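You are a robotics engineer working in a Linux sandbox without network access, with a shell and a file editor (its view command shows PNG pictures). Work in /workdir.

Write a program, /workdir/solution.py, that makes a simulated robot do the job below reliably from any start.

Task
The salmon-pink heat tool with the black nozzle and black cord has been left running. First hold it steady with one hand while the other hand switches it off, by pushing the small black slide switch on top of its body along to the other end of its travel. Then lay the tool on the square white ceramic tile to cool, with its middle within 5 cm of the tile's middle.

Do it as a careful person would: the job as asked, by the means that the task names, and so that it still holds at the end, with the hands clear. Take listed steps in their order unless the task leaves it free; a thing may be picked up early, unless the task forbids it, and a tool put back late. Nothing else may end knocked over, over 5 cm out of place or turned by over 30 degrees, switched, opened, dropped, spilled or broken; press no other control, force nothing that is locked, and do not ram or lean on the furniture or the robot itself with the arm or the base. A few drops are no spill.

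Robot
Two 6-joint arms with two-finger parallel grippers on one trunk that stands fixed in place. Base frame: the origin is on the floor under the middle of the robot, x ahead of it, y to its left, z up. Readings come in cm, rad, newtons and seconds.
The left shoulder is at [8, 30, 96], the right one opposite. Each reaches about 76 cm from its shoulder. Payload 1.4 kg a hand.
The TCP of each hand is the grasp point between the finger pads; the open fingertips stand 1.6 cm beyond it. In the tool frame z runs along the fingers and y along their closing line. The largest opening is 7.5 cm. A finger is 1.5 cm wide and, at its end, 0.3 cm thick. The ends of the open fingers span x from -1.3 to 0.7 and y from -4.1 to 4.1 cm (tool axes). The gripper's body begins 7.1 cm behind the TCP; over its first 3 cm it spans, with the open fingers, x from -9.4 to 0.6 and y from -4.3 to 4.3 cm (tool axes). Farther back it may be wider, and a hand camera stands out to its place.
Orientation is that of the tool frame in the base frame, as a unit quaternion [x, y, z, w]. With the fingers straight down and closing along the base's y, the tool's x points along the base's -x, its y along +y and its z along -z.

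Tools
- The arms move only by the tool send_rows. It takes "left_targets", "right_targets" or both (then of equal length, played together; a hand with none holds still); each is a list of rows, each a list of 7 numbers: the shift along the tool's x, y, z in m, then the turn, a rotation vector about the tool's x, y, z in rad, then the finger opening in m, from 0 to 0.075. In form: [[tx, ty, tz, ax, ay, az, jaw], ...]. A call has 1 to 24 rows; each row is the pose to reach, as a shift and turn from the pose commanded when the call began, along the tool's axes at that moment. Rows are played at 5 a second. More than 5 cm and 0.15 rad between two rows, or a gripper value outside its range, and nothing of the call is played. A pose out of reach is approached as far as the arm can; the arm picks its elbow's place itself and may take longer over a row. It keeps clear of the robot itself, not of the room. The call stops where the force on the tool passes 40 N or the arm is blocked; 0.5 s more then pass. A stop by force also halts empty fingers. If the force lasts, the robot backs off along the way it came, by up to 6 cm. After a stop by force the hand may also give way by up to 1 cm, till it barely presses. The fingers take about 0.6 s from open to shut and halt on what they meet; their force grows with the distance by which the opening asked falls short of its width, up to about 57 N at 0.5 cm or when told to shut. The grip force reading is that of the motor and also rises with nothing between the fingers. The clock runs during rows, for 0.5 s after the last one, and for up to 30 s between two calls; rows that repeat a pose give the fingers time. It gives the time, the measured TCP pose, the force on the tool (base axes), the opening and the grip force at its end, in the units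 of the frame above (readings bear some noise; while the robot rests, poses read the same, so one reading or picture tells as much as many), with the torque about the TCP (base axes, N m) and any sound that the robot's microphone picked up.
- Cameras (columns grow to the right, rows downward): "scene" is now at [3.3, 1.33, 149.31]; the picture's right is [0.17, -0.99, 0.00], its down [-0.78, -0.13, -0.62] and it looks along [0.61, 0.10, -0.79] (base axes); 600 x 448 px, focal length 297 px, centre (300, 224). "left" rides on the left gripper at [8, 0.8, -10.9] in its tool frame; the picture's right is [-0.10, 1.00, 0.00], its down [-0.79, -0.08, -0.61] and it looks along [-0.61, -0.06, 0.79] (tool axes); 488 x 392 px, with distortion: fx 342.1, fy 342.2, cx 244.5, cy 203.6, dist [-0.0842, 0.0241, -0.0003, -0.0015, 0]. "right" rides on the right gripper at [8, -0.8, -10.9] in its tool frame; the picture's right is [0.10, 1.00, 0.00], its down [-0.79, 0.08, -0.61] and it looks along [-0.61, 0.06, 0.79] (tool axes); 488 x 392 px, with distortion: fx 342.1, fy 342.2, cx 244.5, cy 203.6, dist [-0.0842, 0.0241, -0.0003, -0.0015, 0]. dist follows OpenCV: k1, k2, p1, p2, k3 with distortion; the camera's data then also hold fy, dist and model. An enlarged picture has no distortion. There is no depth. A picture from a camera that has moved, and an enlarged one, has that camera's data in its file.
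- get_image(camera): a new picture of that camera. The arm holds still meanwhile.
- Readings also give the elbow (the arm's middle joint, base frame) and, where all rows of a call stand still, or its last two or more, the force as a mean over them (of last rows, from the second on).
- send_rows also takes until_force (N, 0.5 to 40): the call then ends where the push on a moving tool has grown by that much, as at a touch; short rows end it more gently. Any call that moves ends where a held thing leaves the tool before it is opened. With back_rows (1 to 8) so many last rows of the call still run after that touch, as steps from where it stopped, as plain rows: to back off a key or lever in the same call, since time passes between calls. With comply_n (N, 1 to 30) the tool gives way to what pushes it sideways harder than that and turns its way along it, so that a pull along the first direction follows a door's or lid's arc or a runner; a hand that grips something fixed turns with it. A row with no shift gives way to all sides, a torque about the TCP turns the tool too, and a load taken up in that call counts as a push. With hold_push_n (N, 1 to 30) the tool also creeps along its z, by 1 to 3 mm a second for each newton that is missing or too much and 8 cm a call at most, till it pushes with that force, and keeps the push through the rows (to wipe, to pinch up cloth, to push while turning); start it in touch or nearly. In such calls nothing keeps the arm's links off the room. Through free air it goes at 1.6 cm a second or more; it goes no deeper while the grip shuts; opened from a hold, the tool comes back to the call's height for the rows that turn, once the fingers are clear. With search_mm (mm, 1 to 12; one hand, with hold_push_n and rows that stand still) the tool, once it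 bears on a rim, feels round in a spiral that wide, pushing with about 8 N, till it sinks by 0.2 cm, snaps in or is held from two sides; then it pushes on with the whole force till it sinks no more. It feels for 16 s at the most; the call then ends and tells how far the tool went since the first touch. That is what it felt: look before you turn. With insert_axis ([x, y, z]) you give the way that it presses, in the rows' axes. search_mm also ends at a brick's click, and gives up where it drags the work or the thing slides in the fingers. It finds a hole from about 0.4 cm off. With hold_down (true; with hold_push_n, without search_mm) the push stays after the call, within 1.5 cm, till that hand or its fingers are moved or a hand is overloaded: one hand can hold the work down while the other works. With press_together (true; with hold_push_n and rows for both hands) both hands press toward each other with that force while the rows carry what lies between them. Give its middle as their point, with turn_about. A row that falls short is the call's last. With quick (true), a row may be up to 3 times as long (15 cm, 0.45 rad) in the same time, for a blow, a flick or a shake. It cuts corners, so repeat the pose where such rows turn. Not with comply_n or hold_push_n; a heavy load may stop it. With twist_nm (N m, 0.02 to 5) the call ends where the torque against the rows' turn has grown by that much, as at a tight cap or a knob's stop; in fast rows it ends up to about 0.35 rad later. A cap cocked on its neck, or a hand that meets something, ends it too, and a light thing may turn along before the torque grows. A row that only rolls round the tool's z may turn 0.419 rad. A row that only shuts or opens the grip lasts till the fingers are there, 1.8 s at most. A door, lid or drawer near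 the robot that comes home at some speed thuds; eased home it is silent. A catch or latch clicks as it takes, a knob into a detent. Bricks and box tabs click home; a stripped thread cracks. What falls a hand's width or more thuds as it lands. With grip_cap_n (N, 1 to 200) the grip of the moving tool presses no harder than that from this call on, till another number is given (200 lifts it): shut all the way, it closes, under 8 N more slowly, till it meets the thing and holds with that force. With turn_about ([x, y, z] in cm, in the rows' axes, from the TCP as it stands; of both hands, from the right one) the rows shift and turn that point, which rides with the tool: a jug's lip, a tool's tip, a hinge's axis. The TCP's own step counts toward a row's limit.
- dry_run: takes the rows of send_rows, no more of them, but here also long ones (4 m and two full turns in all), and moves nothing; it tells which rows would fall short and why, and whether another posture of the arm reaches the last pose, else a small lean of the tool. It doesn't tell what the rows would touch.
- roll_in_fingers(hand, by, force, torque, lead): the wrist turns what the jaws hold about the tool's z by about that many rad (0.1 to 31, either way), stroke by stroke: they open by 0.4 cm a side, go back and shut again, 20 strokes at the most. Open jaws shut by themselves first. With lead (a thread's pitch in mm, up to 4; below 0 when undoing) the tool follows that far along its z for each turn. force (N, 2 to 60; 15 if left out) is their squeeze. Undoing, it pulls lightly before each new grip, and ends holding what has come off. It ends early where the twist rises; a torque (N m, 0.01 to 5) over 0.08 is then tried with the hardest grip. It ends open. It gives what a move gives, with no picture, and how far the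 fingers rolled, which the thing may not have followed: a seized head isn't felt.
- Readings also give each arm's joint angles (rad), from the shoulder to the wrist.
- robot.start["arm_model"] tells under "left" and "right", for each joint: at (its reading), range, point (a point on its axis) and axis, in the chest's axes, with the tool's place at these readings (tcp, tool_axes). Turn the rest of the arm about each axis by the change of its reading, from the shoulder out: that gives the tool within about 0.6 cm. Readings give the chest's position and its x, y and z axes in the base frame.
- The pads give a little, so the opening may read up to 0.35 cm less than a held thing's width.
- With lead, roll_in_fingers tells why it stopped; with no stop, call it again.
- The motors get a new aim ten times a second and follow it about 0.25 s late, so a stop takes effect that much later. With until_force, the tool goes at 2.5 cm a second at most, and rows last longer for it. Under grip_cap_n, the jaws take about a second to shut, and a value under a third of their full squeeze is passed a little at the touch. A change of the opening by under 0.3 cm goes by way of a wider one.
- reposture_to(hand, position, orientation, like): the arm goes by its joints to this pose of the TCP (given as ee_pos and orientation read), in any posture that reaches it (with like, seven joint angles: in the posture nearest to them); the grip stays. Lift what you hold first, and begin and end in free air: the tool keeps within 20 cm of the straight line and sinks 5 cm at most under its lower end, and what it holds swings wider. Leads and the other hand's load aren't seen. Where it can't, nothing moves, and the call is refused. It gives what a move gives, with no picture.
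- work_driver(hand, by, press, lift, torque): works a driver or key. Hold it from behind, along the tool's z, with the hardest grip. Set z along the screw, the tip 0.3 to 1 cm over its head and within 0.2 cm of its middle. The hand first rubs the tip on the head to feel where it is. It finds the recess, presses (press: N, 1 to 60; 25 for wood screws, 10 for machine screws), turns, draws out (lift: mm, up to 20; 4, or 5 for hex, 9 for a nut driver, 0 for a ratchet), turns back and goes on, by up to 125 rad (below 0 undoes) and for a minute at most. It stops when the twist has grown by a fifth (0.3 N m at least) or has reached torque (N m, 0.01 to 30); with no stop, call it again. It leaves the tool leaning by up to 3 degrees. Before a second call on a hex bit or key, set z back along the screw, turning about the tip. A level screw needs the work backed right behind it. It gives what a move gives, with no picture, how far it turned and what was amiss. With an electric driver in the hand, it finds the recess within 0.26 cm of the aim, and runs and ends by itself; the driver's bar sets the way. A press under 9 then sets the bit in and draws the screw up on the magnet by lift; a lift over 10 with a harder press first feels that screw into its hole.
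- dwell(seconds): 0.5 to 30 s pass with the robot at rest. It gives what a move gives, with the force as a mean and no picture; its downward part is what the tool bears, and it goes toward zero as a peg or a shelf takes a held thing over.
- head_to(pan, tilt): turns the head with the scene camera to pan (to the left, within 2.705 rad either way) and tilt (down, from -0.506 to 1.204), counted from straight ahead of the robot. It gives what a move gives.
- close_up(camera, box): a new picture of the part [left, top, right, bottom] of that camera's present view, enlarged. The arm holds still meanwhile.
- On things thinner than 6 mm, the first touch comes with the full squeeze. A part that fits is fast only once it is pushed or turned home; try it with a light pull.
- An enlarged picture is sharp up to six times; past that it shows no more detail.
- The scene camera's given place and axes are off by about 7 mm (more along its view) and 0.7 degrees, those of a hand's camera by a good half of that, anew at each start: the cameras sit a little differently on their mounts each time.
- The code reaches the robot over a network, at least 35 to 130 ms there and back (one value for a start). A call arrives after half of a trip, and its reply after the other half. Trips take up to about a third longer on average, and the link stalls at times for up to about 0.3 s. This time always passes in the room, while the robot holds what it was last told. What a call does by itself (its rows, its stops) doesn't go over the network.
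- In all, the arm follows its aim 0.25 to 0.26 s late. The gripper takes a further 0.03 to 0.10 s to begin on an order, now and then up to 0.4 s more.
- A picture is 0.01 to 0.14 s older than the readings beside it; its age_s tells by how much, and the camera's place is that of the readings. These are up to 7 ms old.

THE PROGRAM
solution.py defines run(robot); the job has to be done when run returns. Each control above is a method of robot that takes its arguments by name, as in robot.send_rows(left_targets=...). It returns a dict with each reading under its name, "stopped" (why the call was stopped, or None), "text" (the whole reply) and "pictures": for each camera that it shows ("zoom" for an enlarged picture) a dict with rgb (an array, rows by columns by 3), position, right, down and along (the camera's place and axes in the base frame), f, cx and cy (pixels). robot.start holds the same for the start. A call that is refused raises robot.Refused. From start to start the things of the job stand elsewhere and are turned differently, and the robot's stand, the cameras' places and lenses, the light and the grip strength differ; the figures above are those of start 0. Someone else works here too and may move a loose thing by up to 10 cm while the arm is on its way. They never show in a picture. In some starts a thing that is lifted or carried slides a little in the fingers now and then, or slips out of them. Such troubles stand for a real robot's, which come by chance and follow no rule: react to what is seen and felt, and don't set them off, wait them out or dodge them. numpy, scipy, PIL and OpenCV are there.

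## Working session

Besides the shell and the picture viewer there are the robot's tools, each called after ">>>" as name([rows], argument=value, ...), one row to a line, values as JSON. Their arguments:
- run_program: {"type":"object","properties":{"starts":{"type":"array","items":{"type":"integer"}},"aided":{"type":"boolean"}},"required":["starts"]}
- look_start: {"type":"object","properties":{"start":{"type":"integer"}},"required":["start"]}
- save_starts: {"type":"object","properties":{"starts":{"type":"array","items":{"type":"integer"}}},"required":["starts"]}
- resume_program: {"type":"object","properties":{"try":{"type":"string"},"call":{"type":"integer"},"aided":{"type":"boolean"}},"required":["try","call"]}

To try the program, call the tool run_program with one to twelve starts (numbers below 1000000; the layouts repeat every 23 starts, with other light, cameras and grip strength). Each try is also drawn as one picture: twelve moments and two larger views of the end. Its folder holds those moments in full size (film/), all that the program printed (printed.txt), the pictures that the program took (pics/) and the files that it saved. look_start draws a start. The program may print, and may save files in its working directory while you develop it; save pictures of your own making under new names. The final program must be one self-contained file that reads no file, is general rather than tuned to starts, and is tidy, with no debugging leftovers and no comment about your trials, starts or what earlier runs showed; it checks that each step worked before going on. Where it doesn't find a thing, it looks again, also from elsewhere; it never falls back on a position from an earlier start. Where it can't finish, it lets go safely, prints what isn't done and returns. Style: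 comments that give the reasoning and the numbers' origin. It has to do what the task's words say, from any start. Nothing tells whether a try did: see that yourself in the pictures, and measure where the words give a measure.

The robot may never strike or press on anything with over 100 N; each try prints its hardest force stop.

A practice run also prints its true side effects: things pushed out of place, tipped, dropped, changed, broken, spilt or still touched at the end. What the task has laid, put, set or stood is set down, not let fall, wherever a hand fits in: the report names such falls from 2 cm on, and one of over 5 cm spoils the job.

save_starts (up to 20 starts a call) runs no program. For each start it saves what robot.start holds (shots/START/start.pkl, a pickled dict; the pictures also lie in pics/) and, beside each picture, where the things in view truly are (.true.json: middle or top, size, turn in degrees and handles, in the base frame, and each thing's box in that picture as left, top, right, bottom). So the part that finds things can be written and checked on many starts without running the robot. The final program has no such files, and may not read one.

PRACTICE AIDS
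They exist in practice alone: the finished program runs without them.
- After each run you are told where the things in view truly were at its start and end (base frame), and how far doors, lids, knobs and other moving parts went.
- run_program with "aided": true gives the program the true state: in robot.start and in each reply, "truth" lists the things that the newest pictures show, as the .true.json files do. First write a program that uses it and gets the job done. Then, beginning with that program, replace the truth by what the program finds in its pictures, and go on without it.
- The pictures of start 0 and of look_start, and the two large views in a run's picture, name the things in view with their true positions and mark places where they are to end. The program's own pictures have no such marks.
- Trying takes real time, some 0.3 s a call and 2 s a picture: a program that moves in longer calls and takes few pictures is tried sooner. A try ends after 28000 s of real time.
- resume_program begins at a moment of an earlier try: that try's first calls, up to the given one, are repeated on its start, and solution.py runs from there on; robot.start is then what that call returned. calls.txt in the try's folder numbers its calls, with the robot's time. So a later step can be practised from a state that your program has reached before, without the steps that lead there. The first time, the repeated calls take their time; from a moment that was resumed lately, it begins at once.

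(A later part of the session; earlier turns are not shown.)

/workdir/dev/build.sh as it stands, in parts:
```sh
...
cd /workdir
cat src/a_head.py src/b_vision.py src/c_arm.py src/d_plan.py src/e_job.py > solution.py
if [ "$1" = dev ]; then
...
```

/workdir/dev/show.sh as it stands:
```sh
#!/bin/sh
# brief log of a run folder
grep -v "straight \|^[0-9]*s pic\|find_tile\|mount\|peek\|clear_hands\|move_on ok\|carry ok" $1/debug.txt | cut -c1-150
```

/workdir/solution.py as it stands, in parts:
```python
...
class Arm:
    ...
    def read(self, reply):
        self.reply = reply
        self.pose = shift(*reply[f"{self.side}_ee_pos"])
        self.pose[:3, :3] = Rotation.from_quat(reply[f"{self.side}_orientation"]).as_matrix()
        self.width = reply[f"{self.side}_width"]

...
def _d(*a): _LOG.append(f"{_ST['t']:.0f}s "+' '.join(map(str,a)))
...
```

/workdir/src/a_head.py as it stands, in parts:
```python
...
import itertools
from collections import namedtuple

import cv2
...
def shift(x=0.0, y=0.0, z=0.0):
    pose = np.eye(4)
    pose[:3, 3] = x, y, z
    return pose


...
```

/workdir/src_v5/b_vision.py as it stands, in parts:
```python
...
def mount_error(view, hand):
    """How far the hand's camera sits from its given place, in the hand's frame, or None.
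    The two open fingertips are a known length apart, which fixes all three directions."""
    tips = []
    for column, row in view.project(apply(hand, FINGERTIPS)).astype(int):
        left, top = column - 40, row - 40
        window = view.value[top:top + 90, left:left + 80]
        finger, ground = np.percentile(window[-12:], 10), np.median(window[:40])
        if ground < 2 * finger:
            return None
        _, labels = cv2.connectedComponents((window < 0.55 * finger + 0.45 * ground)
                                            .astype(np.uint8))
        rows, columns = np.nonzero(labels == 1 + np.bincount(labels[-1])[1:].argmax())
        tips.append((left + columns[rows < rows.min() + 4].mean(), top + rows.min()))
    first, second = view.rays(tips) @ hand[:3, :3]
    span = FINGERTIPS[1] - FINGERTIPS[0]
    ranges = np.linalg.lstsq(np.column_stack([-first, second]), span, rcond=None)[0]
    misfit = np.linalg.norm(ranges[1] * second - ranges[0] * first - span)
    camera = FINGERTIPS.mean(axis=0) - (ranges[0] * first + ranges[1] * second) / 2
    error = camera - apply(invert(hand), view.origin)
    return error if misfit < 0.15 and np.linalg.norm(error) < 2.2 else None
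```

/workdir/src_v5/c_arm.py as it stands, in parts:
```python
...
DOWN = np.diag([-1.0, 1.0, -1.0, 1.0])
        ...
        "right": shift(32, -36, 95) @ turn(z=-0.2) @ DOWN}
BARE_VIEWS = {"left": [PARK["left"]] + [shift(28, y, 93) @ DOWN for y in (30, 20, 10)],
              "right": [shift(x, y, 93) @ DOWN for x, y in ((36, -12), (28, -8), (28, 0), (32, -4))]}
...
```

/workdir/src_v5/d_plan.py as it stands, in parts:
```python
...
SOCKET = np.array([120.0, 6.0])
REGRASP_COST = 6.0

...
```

```bash
cd /workdir && for s in 48 64 65 67; do echo == $s; dev/show.sh runs/019_start$s; done
```

```text
== 48
11s locate_tool (56.5,9.9,78.4 y-0 t1) mm0.012
11s find_switch (1.04, 1)
11s survey ok (56.5,9.9,78.4 y-0 t0)
11s choose_grasp left[N x6 l30 r-20]
21s locate_tool (55.3,8.2,78.0 y3 t-1) mm0.015
27s take ok (55.4,8.3,77.9 y3 t0)
27s choose_place ('None', True)
35s choose_push <b45 l50 s-105>
40s locate_tool (54.7,6.8,77.9 y-4 t-1) mm0.027
42s locate_tool (56.3,8.0,76.1 y-3 t-2) mm0.030
42s find_switch (0.84, -3)
49s landing True [-1.28  0.19  2.3 ] [ 0.4  -0.19  0.  ] False
49s land_fingertips (57.2,8.2,76.2 y-2 t0) tip[-1.28  0.19  2.3 ]
57s 43 send_rows None ['heard: click']
70s switch_off ok (55.4,8.3,77.9 y3 t0)
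70s choose_place ('(52.2,-8.4,79.1 y30 t0)', False)
84s set_down ok (52.9,-8.6,78.7 y30 t0)
97s locate_tool (52.4,-9.2,78.6 y25 t2) mm0.013
97s find_switch (2.08, 2)
97s survey ok (52.0,-9.1,79.1 y25 t0)
== 64
12s locate_tool (54.0,20.1,78.3 y-179 t1) mm0.014
12s find_switch (1.0, 0)
12s survey ok (53.9,20.1,78.4 y-179 t0)
12s choose_grasp right[C x6 l50 r-20]
24s locate_tool (53.8,21.2,78.1 y-179 t1) mm0.011
30s take ok (53.7,21.4,78.3 y-177 t0)
30s choose_place ('None', True)
35s choose_push <b105 l40 s75>
39s locate_tool (53.5,21.5,78.1 y-174 t1) mm0.012
41s locate_tool (53.5,21.4,78.3 y-174 t2) mm0.009
41s find_switch (1.0, 1)
47s landing True [-1.22 -0.07  2.4 ] [0.5  0.07 0.  ] False
47s land_fingertips (53.5,21.2,78.3 y-174 t0) tip[-1.22 -0.07  2.4 ]
57s 45 send_rows None ['heard: click']
68s switch_off ok (53.7,21.4,78.3 y-177 t0)
68s choose_place ('(57.1,-12.9,79.1 y-110 t0)', False)
88s set_down ok (57.5,-12.7,78.7 y-110 t0)
100s locate_tool (58.3,-13.5,78.2 y-113 t-1) mm0.017
100s find_switch (1.92, -1)
100s survey ok (57.6,-13.4,79.1 y-113 t0)
== 65
12s locate_tool (61.3,14.5,78.1 y-80 t0) mm0.010
12s find_switch (1.04, 0)
12s survey ok (61.0,14.4,78.4 y-80 t0)
12s choose_grasp left[N x2 l35 r10]
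24s locate_tool (61.8,15.5,78.6 y-80 t0) mm0.021
30s take ok (61.7,15.4,78.6 y-80 t0)
30s choose_place ('(58.7,15.4,78.6 y-95 t0)', False)
42s set_down ok (59.0,15.3,78.4 y-94 t0)
57s locate_tool (59.5,15.5,78.1 y-93 t-0) mm0.011
57s find_switch (1.0, 0)
57s survey ok (59.3,15.5,78.4 y-93 t0)
57s choose_grasp right[C x6 l50 r20]
72s locate_tool (58.5,16.0,78.8 y-92 t-2) mm0.013
79s take ok (58.4,16.1,78.6 y-92 t0)
79s choose_place ('None', True)
84s choose_push <b30 l40 s90>
88s locate_tool (59.5,15.8,78.0 y-95 t-1) mm0.007
90s locate_tool (59.3,15.6,78.1 y-94 t-1) mm0.007
90s find_switch (1.08, 1)
97s landing True [-0.81  0.79  2.31] [ 0.09 -0.79  0.  ] False
107s landing True [-0.63 -0.35  2.37] [-0.09  0.35  0.  ] False
107s land_fingertips (59.2,15.6,78.2 y-94 t0) tip[-0.63 -0.35  2.37]
116s 86 send_rows None ['heard: click']
128s switch_off ok (58.4,16.1,78.6 y-92 t0)
128s choose_place ('(56.7,-6.9,79.1 y-80 t0)', False)
133s 96 send_rows stopped in row 7 (right hand): the held thing left the tool; the commanded pose is now the measured one []
133s carry SETBACK the right arm stopped: stopped in row 7 (right hand): the held thing left the tool; the commanded pose is now the measured one
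133s move_on SETBACK the right arm stopped: stopped in row 7 (right hand): the held thing left the tool; the commanded pose is now the measured one
146s locate_tool (56.8,11.6,78.1 y-74 t-0) mm0.006
146s find_switch (1.92, -1)
146s survey ok (56.6,11.5,78.4 y-74 t0)
146s choose_grasp left[N x-2 l40 r0]
155s locate_tool (57.1,11.0,78.4 y-74 t-0) mm0.021
161s take ok (57.0,10.8,78.5 y-74 t0)
161s choose_place ('(57.4,-7.6,79.1 y-40 t0)', False)
174s set_down ok (58.5,-8.2,79.6 y-40 t0)
188s locate_tool (59.3,-7.7,78.3 y-41 t1) mm0.007
188s find_switch (1.92, 0)
188s survey ok (58.6,-7.6,79.1 y-41 t0)
== 67
12s locate_tool (53.7,15.5,78.2 y31 t-0) mm0.016
12s find_switch (1.08, 0)
12s survey ok (53.6,15.5,78.4 y31 t0)
12s choose_grasp left[N x6 l5 r-20]
21s locate_tool (55.3,14.9,78.1 y29 t7) mm0.012
21s take SETBACK the tool lies too far off for this grasp
27s locate_tool (55.3,14.9,78.3 y31 t-1) mm0.016
27s find_switch (1.04, 1)
27s survey ok (55.2,14.9,78.4 y31 t0)
27s choose_grasp left[N x6 l10 r-20]
36s locate_tool (55.7,15.1,78.4 y28 t3) mm0.012
42s take ok (55.5,15.3,78.4 y28 t0)
42s choose_place ('(49.5,12.3,78.4 y28 t0)', True)
54s set_down ok (49.6,12.3,78.3 y28 t0)
60s choose_push <b45 l40 s-90>
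64s locate_tool (48.8,13.2,78.7 y32 t2) mm0.009
66s locate_tool (48.6,13.1,78.8 y32 t2) mm0.006
66s find_switch (1.08, 1)
71s landing True [-0.43  0.09  2.42] [-0.29 -0.09 -0.  ] False
71s land_fingertips (48.5,13.1,78.7 y32 t0) tip[-0.43  0.09  2.42]
77s 54 send_rows None ['heard: click']
90s switch_off ok (49.6,12.3,78.3 y28 t0)
90s choose_place ('(52.6,-11.3,79.1 y70 t0)', False)
104s set_down ok (53.3,-11.6,80.2 y70 t0)
116s locate_tool (55.0,-10.6,78.3 y72 t0) mm0.013
116s find_switch (1.92, 2)
116s survey ok (54.5,-10.5,79.1 y72 t0)
```

View /workdir/runs/019_start65/film.png

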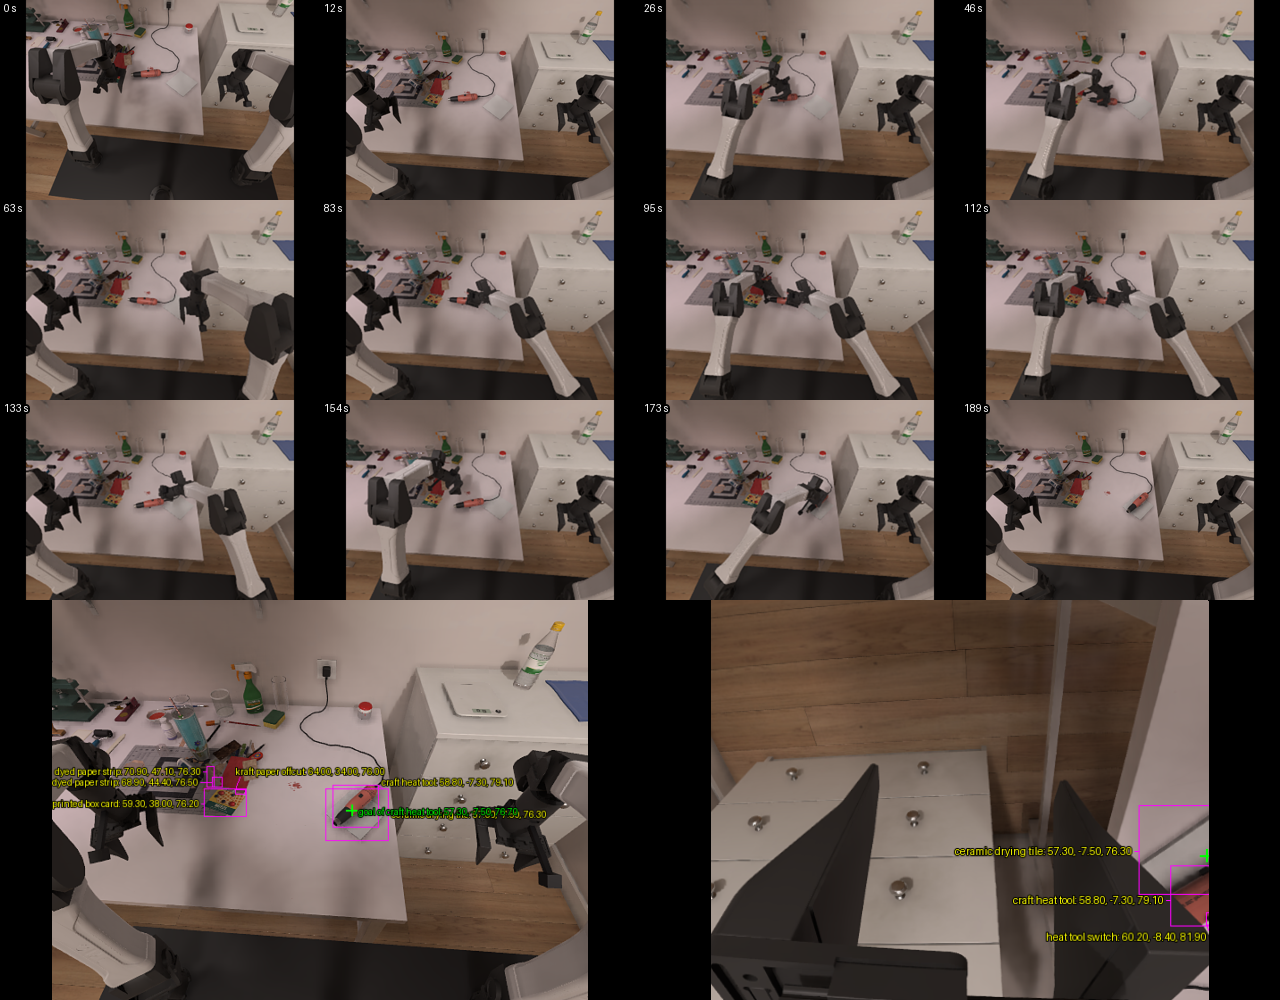

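```bash
cd /workdir && python3 - <<'EOF'
p='src/b_vision.py'
s=open(p).read()
s=s.replace('''        rows, columns = np.nonzero(labels == 1 + np.bincount(labels[-1])[1:].argmax())
''','''        # The finger is the dark patch that enters the window most widely from below.
        finger = 1 + np.bincount(labels[-1], minlength=2)[1:].argmax()
        rows, columns = np.nonzero(labels == finger)
''').replace('''        finger, ground = np.percentile(window[-12:], 10), np.median(window[:40])
        if ground < 2 * finger:
            return None
        _, labels = cv2.connectedComponents((window < 0.55 * finger + 0.45 * ground)
                                            .astype(np.uint8))
''','''        dark, ground = np.percentile(window[-12:], 10), np.median(window[:40])
        if ground < 2 * dark:
            return None
        _, labels = cv2.connectedComponents(np.uint8(window < 0.55 * dark + 0.45 * ground))
''')
open(p,'w').write(s)
EOF
dev/build.sh && python3 - <<'EOF'
import ast,re,collections
src=open('/workdir/solution.py').read(); t=ast.parse(src)
words=collections.Counter(re.findall(r'\w+',src))
for n in ast.walk(t):
    names=[]
    if isinstance(n,(ast.FunctionDef,ast.ClassDef)): names=[n.name]
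    elif isinstance(n,ast.Name) and isinstance(n.ctx,ast.Store): names=[n.id]
    elif isinstance(n,ast.Attribute) and isinstance(n.ctx,ast.Store): names=[n.attr]
    elif isinstance(n,(ast.Import,ast.ImportFrom)): names=[a.asname or a.name for a in n.names]
    for x in names:
        if words[x]<2: print('unused',x,n.lineno)
for i,l in enumerate(src.split('\n'),1):
    if len(l)>100: print(i,len(l),l)
    if re.search(r'trial|layout|\bstart \d|earlier run|debug|truth|open\(',l): print('?',i,l)
EOF
```

```text
1330 solution.py
unused namedtuple 17
516 101               "right": [shift(x, y, 93) @ DOWN for x, y in ((36, -12), (28, -8), (28, 0), (32, -4))]}
944 101             yield np.where(own[:, fit] + other[:, None] > 6, costs[:, fit] + pairs[fit], np.inf), fit
999 102         return self.places[best] if best else None, self.work[side][best, index] <= self.release[best]
```

```bash
cd /workdir && python3 - <<'EOF'
def sub(p,a,b):
    s=open(p).read(); assert a in s,(p,a); open(p,'w').write(s.replace(a,b))
sub('src/a_head.py','from collections import namedtuple\n','')
sub('src/c_arm.py','''              "right": [shift(x, y, 93) @ DOWN for x, y in ((36, -12), (28, -8), (28, 0), (32, -4))]}''','''              "right": [shift(x, y, 93) @ DOWN
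                        for x, y in ((36, -12), (28, -8), (28, 0), (32, -4))]}''')
sub('src/c_arm.py','''BARE_VIEWS = {"left"''','''# From these poses a hand's camera has the empty front of the table behind its fingertips.
BARE_VIEWS = {"left"''')
sub('src/d_plan.py','''            yield np.where(own[:, fit] + other[:, None] > 6, costs[:, fit] + pairs[fit], np.inf), fit''','''            apart = own[:, fit] + other[:, None] > 6
            yield np.where(apart, costs[:, fit] + pairs[fit], np.inf), fit''')
sub('src/d_plan.py','''        return self.places[best] if best else None, self.work[side][best, index] <= self.release[best]''','''        switching = self.work[side][best, index] <= self.release[best]
        return self.places[best] if best else None, switching''')
sub('src/d_plan.py','''REGRASP_COST = 6.0''','''# Each further grasp is one more chance to slip. It counts as much as 90 cm more of carrying.
REGRASP_COST = 6.0''')
EOF
dev/build.sh && rm -rf src_v6 && cp -r src src_v6 && grep -c "_d(" solution.py; sed -n 1,45p solution.py; md5sum solution.py
```

```text
1334 solution.py
0
"""Switch off the heat tool and lay it on the ceramic tile.

One hand grips the rear of the tool's barrel and holds it down on the table, while the other
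slides the switch back with its shut fingertips. Then the tool is carried to the tile and set
down. Where the two hands cannot both reach it as it lies, it is first moved to a place where
they can, and it changes hands by way of the table if the tile is beyond the first one's reach.

The job goes in rounds of one grasp each. A round begins with the hands parked and a fresh
look from the head, so a slip or a thing that was moved only costs a round. The last round
just looks, and checks the switch and the tool's place.

Lengths are in cm and angles in rad unless a name says otherwise. Poses are 4 x 4 matrices.
The heat tool's frame has its origin at the tool's middle, x along its axis toward the cord
and z up.
"""
import itertools

import cv2
import numpy as np
from scipy.spatial.distance import cdist
from scipy.spatial.transform import Rotation

# ---------------------------------------------------------------- the things of the job

# Outline of the heat tool as (x, radius), measured in an enlarged side view.
BODY = np.array([(-4.0, 1.95), (-3.65, 2.08), (-2.0, 2.26), (-0.15, 2.4), (7.35, 2.4),
                 (8.85, 1.95), (9.55, 0.8)])
NOZZLE = np.array([(-9.15, 1.42), (-7.55, 1.72), (-4.0, 1.87)])
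RADIUS = 2.4
HALF_LENGTH = 10.7
# The switch is a block on top of the barrel. Its middle travels 0.9 cm: it runs the tool
# at the nozzle's end of the travel and stops it at the cord's end.
SWITCH_BOX = ((-0.62, 0.62), (-0.5, 0.5), (2.55, 3.05))
SWITCH_ON, SWITCH_OFF = 1.0, 1.9
TILE_SIDE, TILE_THICKNESS = 15.0, 0.7
# The table's height only sets the plane in which the head camera searches. Every grasp
# and every set-down goes by what the hand's own camera and joints measure.
TABLE_Z = 76.0
# The part of the table that the arms reach, as x and y ranges.
WORK_AREA = ((28.0, 88.0), (-35.0, 45.0))


class Setback(Exception):
    """A step did not work; the hands let go and the job is taken up from a fresh look."""

edfe78fc31cacffe639020cc28bd2e20  solution.py
```

>>> run_program(starts=[1001,2027,3110,4242])

```text
start 1001: the program ran to its end; ended at 152 s after 104 calls; force stops 0; side effects: none; picture: runs/020_start1001/film.png
truly, at the start (base frame, cm): craft heat tool middle [57.0, 24.3, 78.4], turned -18.0 degrees; heat tool switch middle [57.8, 24.0, 81.2], slid to 0.9 (shut 0.0, open 0.9); drying tile top [67.8, -3.3, 76.7], turned -13.0 degrees; printed box card middle [59.3, 43.0, 76.2], turned -108.0 degrees; pale paper offcut middle [63.2, 38.8, 76.0], its own corners [[63.2, 40.7, 76.0], [62.3, 37.6, 76.0], [63.3, 37.2, 76.0], [63.9, 39.8, 76.0]], 100% lying open; kraft paper offcut middle [64.0, 39.0, 76.0], its own corners [[63.4, 40.8, 76.0], [62.9, 37.5, 76.0], [64.8, 37.1, 76.0], [65.1, 40.6, 76.0]], 100% lying open; red painted card middle [72.7, 41.7, 77.0], turned -4.0 degrees; dyed paper sheet middle [74.4, 37.3, 77.0], its own corners [[68.9, 38.5, 76.5], [70.5, 33.4, 76.5], [80.0, 36.2, 77.6], [78.2, 41.1, 77.5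]], 100% lying open; paper triangle middle [65.3, 56.6, 76.2], its own corners [[64.5, 57.0, 76.2], [64.9, 55.3, 76.2], [64.9, 55.3, 76.2], [66.4, 57.5, 76.2]], 100% lying open; wide paper strip middle [71.8, 50.2, 76.2], its own corners [[63.6, 53.1, 76.2], [63.1, 50.0, 76.2], [80.3, 47.4, 76.2], [80.2, 50.4, 76.2]], 100% lying open; ceramic drying tile middle [67.8, -3.3, 76.3], turned -13.0 degrees; red tape runner middle [81.9, 37.0, 76.6], turned -90.0 degrees; glue bottle middle [71.6, 58.5, 78.1], turned 143.0 degrees
truly, at the end (base frame, cm): craft heat tool middle [68.3, -2.1, 79.1], turned 1.0 degrees; heat tool switch middle [70.1, -2.1, 81.9], slid to 0.0 (shut 0.0, open 0.9); drying tile top [67.8, -3.3, 76.7], turned -13.0 degrees; printed box card middle [59.3, 43.0, 76.2], turned -108.0 degrees; dyed paper strip middle [68.9, 49.4, 76.5], its own corners [[65.6, 47.4, 76.7], [66.6, 45.9, 76.9], [72.3, 51.5, 76.2], [72.3, 51.5, 76.2]], 100% lying open
truly, parts that move: heat tool switch slides from 0 (shut) to 9 (open) mm: 9 at the start, -0 to 9 on the way, 0 at the end
The left hand takes the tool.
The tool is switched off.
The right hand takes the tool.
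Done: the heat tool is off and lies on the tile.

start 2027: the program ran to its end; ended at 145 s after 103 calls; force stops 0; side effects: none; picture: runs/020_start2027/film.png
truly, at the start (base frame, cm): craft heat tool middle [56.5, 14.1, 78.4], turned -1.0 degrees; drying tile top [63.8, -12.5, 76.7], turned -32.0 degrees; printed box card middle [59.3, 38.0, 76.2], turned -108.0 degrees; pale paper offcut middle [63.2, 33.8, 76.0], its own corners [[63.2, 35.7, 76.0], [62.3, 32.6, 76.0], [63.3, 32.2, 76.0], [63.9, 34.8, 76.0]], 100% lying open; kraft paper offcut middle [64.0, 34.0, 76.0], its own corners [[63.4, 35.8, 76.0], [62.9, 32.5, 76.0], [64.8, 32.1, 76.0], [65.1, 35.6, 76.0]], 100% lying open; white paper sliver middle [64.4, 36.1, 76.2], its own corners [[63.7, 36.5, 76.3], [63.4, 36.2, 76.3], [65.2, 35.5, 76.2], [65.3, 36.0, 76.2]], 100% lying open; kraft paper offcut middle [64.4, 37.5, 76.2], its own corners [[63.5, 38.3, 76.2], [63.7, 37.5, 76.2], [65.2, 36.1, 76.2], [65.2, 37.9, 76.2]], 100% lying open; ceramic drying tile middle [63.8, -12.5, 76.3], turned -32.0 degrees; red painted card middle [72.7, 36.7, 77.0], turned -4.0 degrees; dyed paper sheet middle [74.4, 32.3, 77.0], its own corners [[68.9, 33.5, 76.5], [70.5, 28.4, 76.5], [80.0, 31.2, 77.6], [78.2, 36.1, 77.5]], 100% lying open; wide paper strip middle [71.8, 45.2, 76.2], its own corners [[63.6, 48.1, 76.2], [63.1, 45.0, 76.2], [80.3, 42.4, 76.2], [80.2, 45.4, 76.2]], 100% lying open; red tape runner middle [81.9, 32.0, 76.6], turned -90.0 degrees; grey craft mat middle [70.0, 60.0, 76.1], turned -90.0 degrees; blue marker middle [82.2, 39.7, 76.8], turned -86.0 degrees
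truly, at the end (base frame, cm): craft heat tool middle [64.9, -12.9, 79.2], turned 22.0 degrees; heat tool switch middle [66.6, -12.2, 81.9], slid to 0.0 (shut 0.0, open 0.9); drying tile top [63.8, -12.5, 76.7], turned -32.0 degrees; printed box card middle [59.3, 38.0, 76.2], turned -108.0 degrees; kraft paper offcut middle [64.0, 34.0, 76.0], its own corners [[63.4, 35.8, 76.0], [62.9, 32.5, 76.0], [64.8, 32.1, 76.0], [65.1, 35.6, 76.0]], 100% lying open; dyed paper strip middle [68.9, 44.4, 76.5], its own corners [[65.6, 42.4, 76.7], [66.6, 40.9, 76.9], [72.3, 46.5, 76.2], [72.3, 46.5, 76.2]], 100% lying open; ceramic drying tile middle [63.8, -12.5, 76.3], turned -32.0 degrees
truly, parts that move: heat tool switch slides from 0 (shut) to 9 (open) mm: 9 at the start, -0 to 9 on the way, 0 at the end
The left hand takes the tool.
The tool is switched off.
The right hand takes the tool.
Done: the heat tool is off and lies on the tile.

start 3110: the program ran to its end; ended at 111 s after 81 calls; force stops 0; side effects: none; picture: runs/020_start3110/film.png
truly, at the start (base frame, cm): craft heat tool middle [57.5, 20.2, 78.4], turned -1.0 degrees; drying tile top [49.4, -6.7, 76.7], turned 172.0 degrees; printed box card middle [59.3, 43.0, 76.2], turned -108.0 degrees; pale paper offcut middle [63.2, 38.8, 76.0], its own corners [[63.2, 40.7, 76.0], [62.3, 37.6, 76.0], [63.3, 37.2, 76.0], [63.9, 39.8, 76.0]], 100% lying open; ceramic drying tile middle [49.4, -6.7, 76.3], turned 172.0 degrees; kraft paper offcut middle [64.0, 39.0, 76.0], its own corners [[63.4, 40.8, 76.0], [62.9, 37.5, 76.0], [64.8, 37.1, 76.0], [65.1, 40.6, 76.0]], 100% lying open; red painted card middle [72.7, 41.7, 77.0], turned -4.0 degrees; dyed paper sheet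 middle [74.4, 37.3, 77.0], its own corners [[68.9, 38.5, 76.5], [70.5, 33.4, 76.5], [80.0, 36.2, 77.6], [78.2, 41.1, 77.5]], 100% lying open; wide paper strip middle [71.8, 50.2, 76.2], its own corners [[63.6, 53.1, 76.2], [63.1, 50.0, 76.2], [80.3, 47.4, 76.2], [80.2, 50.4, 76.2]], 100% lying open; red tape runner middle [81.9, 37.0, 76.6], turned -90.0 degrees; glue bottle middle [71.6, 58.5, 78.1], turned 143.0 degrees
truly, at the end (base frame, cm): craft heat tool middle [49.9, -7.2, 79.2], turned 12.0 degrees; heat tool switch middle [51.7, -6.8, 81.9], slid to -0.0 (shut 0.0, open 0.9); drying tile top [49.4, -6.7, 76.7], turned 172.0 degrees; printed box card middle [59.3, 43.0, 76.2], turned -108.0 degrees; ceramic drying tile middle [49.4, -6.7, 76.3], turned 172.0 degrees; dyed paper strip middle [68.9, 49.4, 76.5], its own corners [[65.6, 47.4, 76.7], [66.6, 45.9, 76.9], [72.3, 51.5, 76.2], [72.3, 51.5, 76.2]], 100% lying open
truly, parts that move: heat tool switch slides from 0 (shut) to 9 (open) mm: 9 at the start, -0 to 9 on the way, -0 at the end
The left hand takes the tool.
The tool is switched off.
Done: the heat tool is off and lies on the tile.

start 4242: the program ran to its end; ended at 116 s after 87 calls; force stops 0; side effects: none; picture: runs/020_start4242/film.png
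truly, at the start (base frame, cm): craft heat tool middle [45.3, 1.3, 78.4], turned -95.0 degrees; drying tile top [59.0, -14.6, 76.7], turned 168.0 degrees; printed box card middle [54.3, 33.0, 76.2], turned -108.0 degrees; pale paper offcut middle [58.2, 28.8, 76.0], its own corners [[58.2, 30.7, 76.0], [57.3, 27.6, 76.0], [58.3, 27.2, 76.0], [58.9, 29.8, 76.0]], 100% lying open; kraft paper offcut middle [59.0, 29.0, 76.0], its own corners [[58.4, 30.8, 76.0], [57.9, 27.5, 76.0], [59.8, 27.1, 76.0], [60.1, 30.6, 76.0]], 100% lying open; white paper sliver middle [59.4, 31.1, 76.2], its own corners [[58.7, 31.5, 76.3], [58.4, 31.2, 76.3], [60.2, 30.5, 76.2], [60.3, 31.0, 76.2]], 100% lying open; kraft paper offcut middle [59.4, 32.5, 76.2], its own corners [[58.5, 33.3, 76.2], [58.7, 32.5, 76.2], [60.2, 31.1, 76.2], [60.2, 32.9, 76.2]], 100% lying open; ceramic drying tile middle [59.0, -14.6, 76.3], turned 168.0 degrees; dyed paper strip middle [63.9, 39.4, 76.5], its own corners [[60.6, 37.4, 76.7], [61.6, 35.9, 76.9], [67.3, 41.5, 76.2], [67.3, 41.5, 76.2]], 100% lying open; red painted card middle [67.7, 31.7, 77.0], turned -4.0 degrees; wide paper strip middle [66.8, 40.2, 76.2], its own corners [[58.6, 43.1, 76.2], [58.1, 40.0, 76.2], [75.3, 37.4, 76.2], [75.2, 40.4, 76.2]], 100% lying open; dyed paper sheet middle [69.4, 27.3, 77.0], its own corners [[63.9, 28.5, 76.5], [65.5, 23.4, 76.5], [75.0, 26.2, 77.6], [73.2, 31.1, 77.5]], 100% lying open; dyed paper strip middle [67.3, 41.6, 76.3], its own corners [[69.0, 44.9, 76.2], [64.2, 39.3, 76.5], [65.4, 38.1, 76.5], [70.4, 44.0, 76.2]], 100% lying open; dyed paper strip middle [69.6, 42.0, 76.2], its own corners [[71.7, 46.1, 76.2], [66.1, 38.9, 76.2], [67.6, 37.8, 76.2], [73.0, 45.2, 76.2]], 100% lying open;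 grey craft mat middle [65.0, 55.0, 76.1], turned -90.0 degrees; red tape runner middle [76.9, 27.0, 76.6], turned -90.0 degrees
truly, at the end (base frame, cm): craft heat tool middle [59.7, -15.0, 79.2], turned -90.0 degrees; heat tool switch middle [59.7, -16.9, 81.9], slid to 0.0 (shut 0.0, open 0.9); drying tile top [59.0, -14.6, 76.7], turned 168.0 degrees; printed box card middle [54.3, 33.0, 76.2], turned -108.0 degrees; dyed paper strip middle [63.9, 39.4, 76.5], its own corners [[60.6, 37.4, 76.7], [61.6, 35.9, 76.9], [67.3, 41.5, 76.2], [67.3, 41.5, 76.2]], 100% lying open; ceramic drying tile middle [59.0, -14.6, 76.3], turned 168.0 degrees; dyed paper strip middle [65.9, 42.1, 76.3], its own corners [[60.6, 40.4, 76.2], [61.2, 39.2, 76.3], [71.1, 43.5, 76.4], [70.7, 45.1, 76.3]], 100% lying open; glue bottle middle [66.6, 48.5, 78.1], turned 143.0 degrees; grey craft mat middle [65.0, 55.0, 76.1], turned -90.0 degrees; wide paper strip middle [66.8, 40.2, 76.2], its own corners [[58.6, 43.1, 76.2], [58.1, 40.0, 76.2], [75.3, 37.4, 76.2], [75.2, 40.4, 76.2]], 100% lying open; dyed paper strip middle [67.3, 41.6, 76.3], its own corners [[69.0, 44.9, 76.2], [64.2, 39.3, 76.5], [65.4, 38.1, 76.5], [70.4, 44.0, 76.2]], 100% lying open; bread tile middle [63.8, 60.8, 76.2], turned -91.0 degrees; inner tile left flap middle [63.9, 64.3, 76.3], turned to 16.1 degrees (shut 180.0, open 0.0); red painted card middle [67.7, 31.7, 77.0], turned -4.0 degrees; dyed paper strip middle [69.6, 42.0, 76.2], its own corners [[71.7, 46.1, 76.2], [66.1, 38.9, 76.2], [67.6, 37.8, 76.2], [73.0, 45.2, 76.2]], 100% lying open; bent metal straw middle [75.3, 49.3, 91.3], turned -70.0 degrees
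truly, parts that move: inner tile left flap turns from 180 (shut) to 0 (open) degrees: 16.1 at the start, 16.1 to 16.1 on the way, 16.1 at the end; heat tool switch slides from 0 (shut) to 9 (open) mm: 9 at the start, -0 to 9 on the way, 0 at the end; inner tile right flap turns from 180 (shut) to 0 (open) degrees: 28.1 at the start, 28.1 to 28.1 on the way, 28.1 at the end; inner tile bottom flap turns from 180 (shut) to 0 (open) degrees: 12.1 at the start, 12.1 to 12.1 on the way, 12.1 at the end
The right hand takes the tool.
The tool is switched off.
Done: the heat tool is off and lies on the tile.
```

View /workdir/runs/020_start1001/film.png

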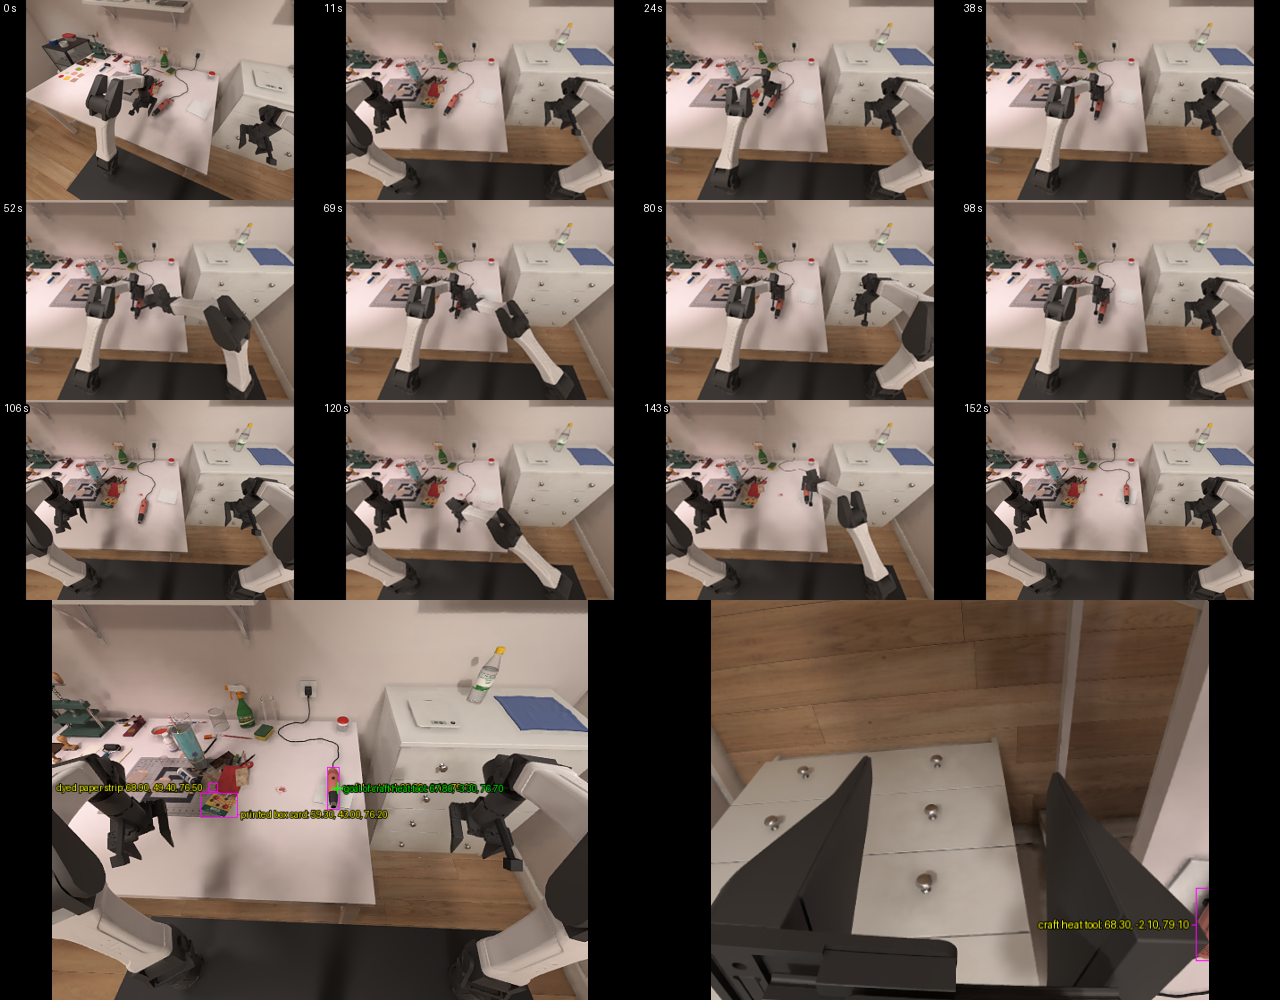

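>>> run_program(starts=[5005,6018,7008,8004])

```text
start 5005: the program ran to its end; ended at 123 s after 90 calls; force stops 0; side effects: none; picture: runs/021_start5005/film.png
truly, at the start (base frame, cm): craft heat tool middle [46.2, 14.7, 78.4], turned 166.0 degrees; heat tool switch middle [45.4, 14.9, 81.2], slid to 0.9 (shut 0.0, open 0.9); drying tile top [52.0, -8.9, 76.7], turned 166.0 degrees; printed box card middle [54.3, 33.0, 76.2], turned -108.0 degrees; pale paper offcut middle [58.2, 28.8, 76.0], its own corners [[58.2, 30.7, 76.0], [57.3, 27.6, 76.0], [58.3, 27.2, 76.0], [58.9, 29.8, 76.0]], 100% lying open; kraft paper offcut middle [59.0, 29.0, 76.0], its own corners [[58.4, 30.8, 76.0], [57.9, 27.5, 76.0], [59.8, 27.1, 76.0], [60.1, 30.6, 76.0]], 100% lying open; white paper sliver middle [59.4, 31.1, 76.2], its own corners [[58.7, 31.5, 76.3], [58.4, 31.2, 76.3], [60.2, 30.5, 76.2], [60.3, 31.0, 76.2]], 100% lying open; kraft paper offcut middle [59.4, 32.5, 76.2], its own corners [[58.5, 33.3, 76.2], [58.7, 32.5, 76.2], [60.2, 31.1, 76.2], [60.2, 32.9, 76.2]], 100% lying open; ceramic drying tile middle [52.0, -8.9, 76.3], turned 166.0 degrees; dyed paper strip middle [63.9, 39.4, 76.5], its own corners [[60.6, 37.4, 76.7], [61.6, 35.9, 76.9], [67.3, 41.5, 76.2], [67.3, 41.5, 76.2]], 100% lying open; red painted card middle [67.7, 31.7, 77.0], turned -4.0 degrees; wide paper strip middle [66.8, 40.2, 76.2], its own corners [[58.6, 43.1, 76.2], [58.1, 40.0, 76.2], [75.3, 37.4, 76.2], [75.2, 40.4, 76.2]], 100% lying open; dyed paper sheet middle [69.4, 27.3, 77.0], its own corners [[63.9, 28.5, 76.5], [65.5, 23.4, 76.5], [75.0, 26.2, 77.6], [73.2, 31.1, 77.5]], 100% lying open; glue bottle middle [66.6, 48.5, 78.1], turned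 143.0 degrees; grey craft mat middle [65.0, 55.0, 76.1], turned -90.0 degrees; red tape runner middle [76.9, 27.0, 76.6], turned -90.0 degrees
truly, at the end (base frame, cm): craft heat tool middle [52.9, -9.3, 79.2], turned -110.0 degrees; heat tool switch middle [52.3, -11.1, 81.9], slid to 0.0 (shut 0.0, open 0.9); drying tile top [52.0, -8.9, 76.7], turned 166.0 degrees; printed box card middle [54.3, 33.0, 76.2], turned -108.0 degrees; ceramic drying tile middle [52.0, -8.9, 76.3], turned 166.0 degrees; dyed paper strip middle [63.9, 39.4, 76.5], its own corners [[60.6, 37.4, 76.7], [61.6, 35.9, 76.9], [67.3, 41.5, 76.2], [67.3, 41.5, 76.2]], 100% lying open; dyed paper strip middle [65.9, 42.1, 76.3], its own corners [[60.6, 40.4, 76.2], [61.2, 39.2, 76.3], [71.1, 43.5, 76.4], [70.7, 45.1, 76.3]], 100% lying open; glue bottle middle [66.6, 48.5, 78.1], turned 143.0 degrees; wide paper strip middle [66.8, 40.2, 76.2], its own corners [[58.6, 43.1, 76.2], [58.1, 40.0, 76.2], [75.3, 37.4, 76.2], [75.2, 40.4, 76.2]], 100% lying open; grey craft mat middle [65.0, 55.0, 76.1], turned -90.0 degrees; dyed paper strip middle [67.3, 41.6, 76.3], its own corners [[69.0, 44.9, 76.2], [64.2, 39.3, 76.5], [65.4, 38.1, 76.5], [70.4, 44.0, 76.2]], 100% lying open; bread tile middle [63.8, 60.8, 76.2], turned -91.0 degrees; red painted card middle [67.7, 31.7, 77.0], turned -4.0 degrees; dyed paper strip middle [69.6, 42.0, 76.2], its own corners [[71.7, 46.1, 76.2], [66.1, 38.9, 76.2], [67.6, 37.8, 76.2], [73.0, 45.2, 76.2]], 100% lying open; bent metal straw middle [75.3, 49.3, 91.3], turned -70.0 degrees
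truly, parts that move: heat tool switch slides from 0 (shut) to 9 (open) mm: 9 at the start, -0 to 9 on the way, 0 at the end; inner tile left flap turns from 180 (shut) to 0 (open) degrees: 16.1 at the start, 16.1 to 16.1 on the way, 16.1 at the end
The right hand takes the tool.
The tool is switched off.
Done: the heat tool is off and lies on the tile.

start 6018: the program ran to its end; ended at 92 s after 66 calls; force stops 0; side effects: none; picture: runs/021_start6018/film.png
truly, at the start (base frame, cm): craft heat tool middle [53.3, 13.8, 78.4], turned -173.0 degrees; heat tool switch middle [52.4, 13.7, 81.2], slid to 0.9 (shut 0.0, open 0.9); drying tile top [67.5, -8.2, 76.7], turned -170.0 degrees; printed box card middle [59.3, 33.0, 76.2], turned -108.0 degrees; pale paper offcut middle [63.2, 28.8, 76.0], its own corners [[63.2, 30.7, 76.0], [62.3, 27.6, 76.0], [63.3, 27.2, 76.0], [63.9, 29.8, 76.0]], 100% lying open; kraft paper offcut middle [64.0, 29.0, 76.0], its own corners [[63.4, 30.8, 76.0], [62.9, 27.5, 76.0], [64.8, 27.1, 76.0], [65.1, 30.6, 76.0]], 100% lying open; white paper sliver middle [64.4, 31.1, 76.2], its own corners [[63.7, 31.5, 76.3], [63.4, 31.2, 76.3], [65.2, 30.5, 76.2], [65.3, 31.0, 76.2]], 100% lying open; kraft paper offcut middle [64.4, 32.5, 76.2], its own corners [[63.5, 33.3, 76.2], [63.7, 32.5, 76.2], [65.2, 31.1, 76.2], [65.2, 32.9, 76.2]], 100% lying open; dyed paper strip middle [68.9, 39.4, 76.5], its own corners [[65.6, 37.4, 76.7], [66.6, 35.9, 76.9], [72.3, 41.5, 76.2], [72.3, 41.5, 76.2]], 100% lying open; red painted card middle [72.7, 31.7, 77.0], turned -4.0 degrees; dyed paper strip middle [70.9, 42.1, 76.3], its own corners [[65.6, 40.4, 76.2], [66.2, 39.2, 76.3], [76.1, 43.5, 76.4], [75.7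, 45.1, 76.3]], 100% lying open; wide paper strip middle [71.8, 40.2, 76.2], its own corners [[63.6, 43.1, 76.2], [63.1, 40.0, 76.2], [80.3, 37.4, 76.2], [80.2, 40.4, 76.2]], 100% lying open; dyed paper strip middle [72.3, 41.6, 76.3], its own corners [[74.0, 44.9, 76.2], [69.2, 39.3, 76.5], [70.4, 38.1, 76.5], [75.4, 44.0, 76.2]], 100% lying open; dyed paper sheet middle [74.4, 27.3, 77.0], its own corners [[68.9, 28.5, 76.5], [70.5, 23.4, 76.5], [80.0, 26.2, 77.6], [78.2, 31.1, 77.5]], 100% lying open; ceramic drying tile middle [67.5, -8.2, 76.3], turned -170.0 degrees; dyed paper strip middle [74.6, 42.0, 76.2], its own corners [[76.7, 46.1, 76.2], [71.1, 38.9, 76.2], [72.6, 37.8, 76.2], [78.0, 45.2, 76.2]], 100% lying open
truly, at the end (base frame, cm): craft heat tool middle [66.9, -6.8, 79.2], turned -134.0 degrees; heat tool switch middle [65.6, -8.1, 81.9], slid to 0.0 (shut 0.0, open 0.9); printed box card middle [59.3, 33.0, 76.2], turned -108.0 degrees; dyed paper strip middle [68.9, 39.4, 76.5], its own corners [[65.6, 37.4, 76.7], [66.6, 35.9, 76.9], [72.3, 41.5, 76.2], [72.3, 41.5, 76.2]], 100% lying open
truly, parts that move: heat tool switch slides from 0 (shut) to 9 (open) mm: 9 at the start, 0 to 9 on the way, 0 at the end; inner tile bottom flap turns from 180 (shut) to 0 (open) degrees: 12.1 at the start, 12.1 to 12.1 on the way, 12.1 at the end; inner tile right flap turns from 180 (shut) to 0 (open) degrees: 28.1 at the start, 28.1 to 28.1 on the way, 28.1 at the end
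The right hand takes the tool.
The tool is switched off.
Done: the heat tool is off and lies on the tile.

start 7008: the program ran to its end; ended at 282 s after 195 calls; force stops 0; side effects: none; picture: runs/021_start7008/film.png
truly, at the start (base frame, cm): craft heat tool middle [56.1, 25.0, 78.4], turned -45.0 degrees; heat tool switch middle [56.7, 24.4, 81.2], slid to 0.9 (shut 0.0, open 0.9); drying tile top [66.9, 3.5, 76.7], turned 149.0 degrees; printed box card middle [59.3, 43.0, 76.2], turned -108.0 degrees; pale paper offcut middle [63.2, 38.8, 76.0], its own corners [[63.2, 40.7, 76.0], [62.3, 37.6, 76.0], [63.3, 37.2, 76.0], [63.9, 39.8, 76.0]], 100% lying open; kraft paper offcut middle [64.0, 39.0, 76.0], its own corners [[63.4, 40.8, 76.0], [62.9, 37.5, 76.0], [64.8, 37.1, 76.0], [65.1, 40.6, 76.0]], 100% lying open; red painted card middle [72.7, 41.7, 77.0], turned -4.0 degrees; dyed paper sheet middle [74.4, 37.3, 77.0], its own corners [[68.9, 38.5, 76.5], [70.5, 33.4, 76.5], [80.0, 36.2, 77.6], [78.2, 41.1, 77.5]], 100% lying open; paper triangle middle [65.3, 56.6, 76.2], its own corners [[64.5, 57.0, 76.2], [64.9, 55.3, 76.2], [64.9, 55.3, 76.2], [66.4, 57.5, 76.2]], 100% lying open; wide paper strip middle [71.8, 50.2, 76.2], its own corners [[63.6, 53.1, 76.2], [63.1, 50.0, 76.2], [80.3, 47.4, 76.2], [80.2, 50.4, 76.2]], 100% lying open; ceramic drying tile middle [66.9, 3.5, 76.3], turned 149.0 degrees; red tape runner middle [81.9, 37.0, 76.6], turned -90.0 degrees
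truly, at the end (base frame, cm): craft heat tool middle [67.9, 3.5, 79.2], turned -29.0 degrees; heat tool switch middle [69.5, 2.7, 81.9], slid to 0.0 (shut 0.0, open 0.9); drying tile top [66.9, 3.5, 76.7], turned 149.0 degrees; printed box card middle [59.3, 43.0, 76.2], turned -108.0 degrees; dyed paper strip middle [68.9, 49.4, 76.5], its own corners [[65.6, 47.4, 76.7], [66.6, 45.9, 76.9], [72.3, 51.5, 76.2], [72.3, 51.5, 76.2]], 100% lying open
truly, parts that move: heat tool switch slides from 0 (shut) to 9 (open) mm: 9 at the start, -0 to 9 on the way, 0 at the end
The left hand takes the tool.
The left hand takes the tool.
Setback: the right arm stopped: out of reach.
The left hand takes the tool.
The tool is switched off.
The left hand takes the tool.
Done: the heat tool is off and lies on the tile.

start 8004: the program ran to its end; ended at 185 s after 123 calls; force stops 0; side effects: none; picture: runs/021_start8004/film.png
truly, at the start (base frame, cm): craft heat tool middle [63.8, 14.6, 78.5], turned 82.0 degrees; drying tile top [62.1, -8.9, 76.7], turned 38.0 degrees; printed box card middle [64.3, 38.0, 76.2], turned -108.0 degrees; ceramic drying tile middle [62.1, -8.9, 76.3], turned 38.0 degrees; red painted card middle [77.7, 36.7, 77.0], turned -4.0 degrees; dyed paper sheet middle [79.4, 32.3, 76.8], its own corners [[73.8, 33.5, 76.5], [75.5, 28.4, 76.0], [85.0, 31.2, 77.2], [83.1, 36.1, 77.5]], 100% lying open
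truly, at the end (base frame, cm): craft heat tool middle [62.6, -9.0, 79.2], turned 107.0 degrees; heat tool switch middle [62.2, -7.3, 81.9], slid to 0.0 (shut 0.0, open 0.9); drying tile top [62.1, -8.9, 76.7], turned 38.0 degrees; printed box card middle [64.3, 38.0, 76.2], turned -108.0 degrees; ceramic drying tile middle [62.1, -8.9, 76.3], turned 38.0 degrees
truly, parts that move: heat tool switch slides from 0 (shut) to 9 (open) mm: 9 at the start, -0 to 9 on the way, 0 at the end
The left hand takes the tool.
Setback: the fingers are 0.0 cm apart, not on the barrel.
Setback: the left arm stopped: stopped in row 1 (left hand): the held thing left the tool; the commanded pose is now the measured one.
The left hand takes the tool.
The left hand takes the tool.
The tool is switched off.
Done: the heat tool is off and lies on the tile.
```

```bash
cd /workdir && head -c 1500 runs/021_start7008/calls.txt; echo; grep -n -i "reach" runs/021_start7008/calls.txt | cut -c1-600; echo; sed -n 14,32p runs/021_start8004/calls.txt | cut -c1-260; ls runs/021_start7008 runs/021_start7008/pics | head -80
```

```text
1 5.6 s send_rows
2 7.8 s send_rows
3 9.0 s send_rows
4 10.6 s send_rows
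5 11.9 s head_to
6 12.0 s get_image
7 12.2 s close_up
8 13.3 s close_up
9 16.1 s get_image
10 19.9 s send_rows
11 21.3 s send_rows
12 21.4 s get_image
13 23.6 s send_rows
14 23.7 s get_image
15 25.2 s send_rows
16 26.2 s send_rows
17 27.6 s send_rows
18 27.7 s close_up
19 32.5 s send_rows
20 34.1 s send_rows
21 35.8 s send_rows
22 35.9 s close_up
23 38.5 s send_rows
24 39.6 s send_rows
25 40.6 s send_rows
26 41.6 s send_rows
27 42.6 s send_rows
28 43.9 s send_rows
29 45.3 s send_rows
30 47.3 s send_rows
31 48.7 s send_rows
32 52.6 s send_rows
33 53.7 s head_to
34 53.8 s get_image
35 54.1 s close_up
36 55.2 s close_up
37 61.4 s send_rows
38 62.8 s send_rows
39 62.9 s get_image
40 65.0 s send_rows
41 65.2 s get_image
42 66.7 s send_rows
43 67.7 s send_rows
44 68.7 s send_rows
45 70.1 s send_rows
46 70.2 s close_up
47 74.5 s send_rows
48 76.5 s send_rows
49 76.6 s close_up
50 79.4 s send_rows
51 80.5 s send_rows
52 81.5 s send_rows
53 82.5 s send_rows
54 83.6 s send_rows
55 84.8 s send_rows
56 87.4 s send_rows
57 87.5 s get_image
58 89.2 s send_rows
59 93.0 s send_rows
60 96.7 s send_rows
61 97.9 s send_rows
62 98.0 s get_image
63 99.4 s send_rows
64 100.8 s send_rows
65 102.1 s send_rows
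66 105.9 s send_rows
67 109.7 s send_rows
68 110.5 s send_rows
69 112.2 s send_rows
70 113.4 s send_rows
71 114.8 s send_rows
72 116.8 s send_rows
73 118.3 s send_rows
74 121.8 s send_rows
75 122.9 s head_to
76 123.0 s get

14 25.6 s send_rows
15 25.6 s get_image
16 27.1 s send_rows
17 28.0 s send_rows
18 29.4 s send_rows
19 29.4 s close_up
20 34.5 s send_rows
21 35.2 s send_rows
22 36.2 s send_rows
23 37.7 s send_rows
24 39.7 s send_rows
25 40.8 s send_rows
26 44.6 s send_rows
27 47.1 s send_rows
28 48.2 s head_to
29 48.2 s get_image
30 48.4 s close_up
31 49.5 s close_up
32 56.4 s send_rows
runs/021_start7008:
calls.txt
film
film.png
pics
printed.txt
solution.py

runs/021_start7008/pics:
000_left.json
000_left.png
000_right.json
000_right.png
000_scene.json
000_scene.png
008_scene.json
008_scene.png
009_zoom.json
009_zoom.png
010_zoom.json
010_zoom.png
011_left.json
011_left.png
015_left.json
015_left.png
017_left.json
017_left.png
022_zoom.json
022_zoom.png
027_zoom.json
027_zoom.png
042_scene.json
042_scene.png
043_zoom.json
043_zoom.png
044_zoom.json
044_zoom.png
048_left.json
048_left.png
050_left.json
050_left.png
056_zoom.json
056_zoom.png
060_zoom.json
060_zoom.png
070_right.json
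070_right.png
076_right.json
076_right.png
094_scene.json
094_scene.png
095_zoom.json
095_zoom.png
096_zoom.json
096_zoom.png
100_left.json
100_left.png
102_left.json
102_left.png
107_zoom.json
107_zoom.png
115_right.json
115_right.png
118_right.json
118_right.png
127_right.json
127_right.png
144_right.json
144_right.png
161_right.json
161_right.png
189_zoom.json
189_zoom.png
197_scene.json
197_scene.png
198_zoom.json
198_zoom.png
199_zoom.json
199_zoom.png
203_left.json
```

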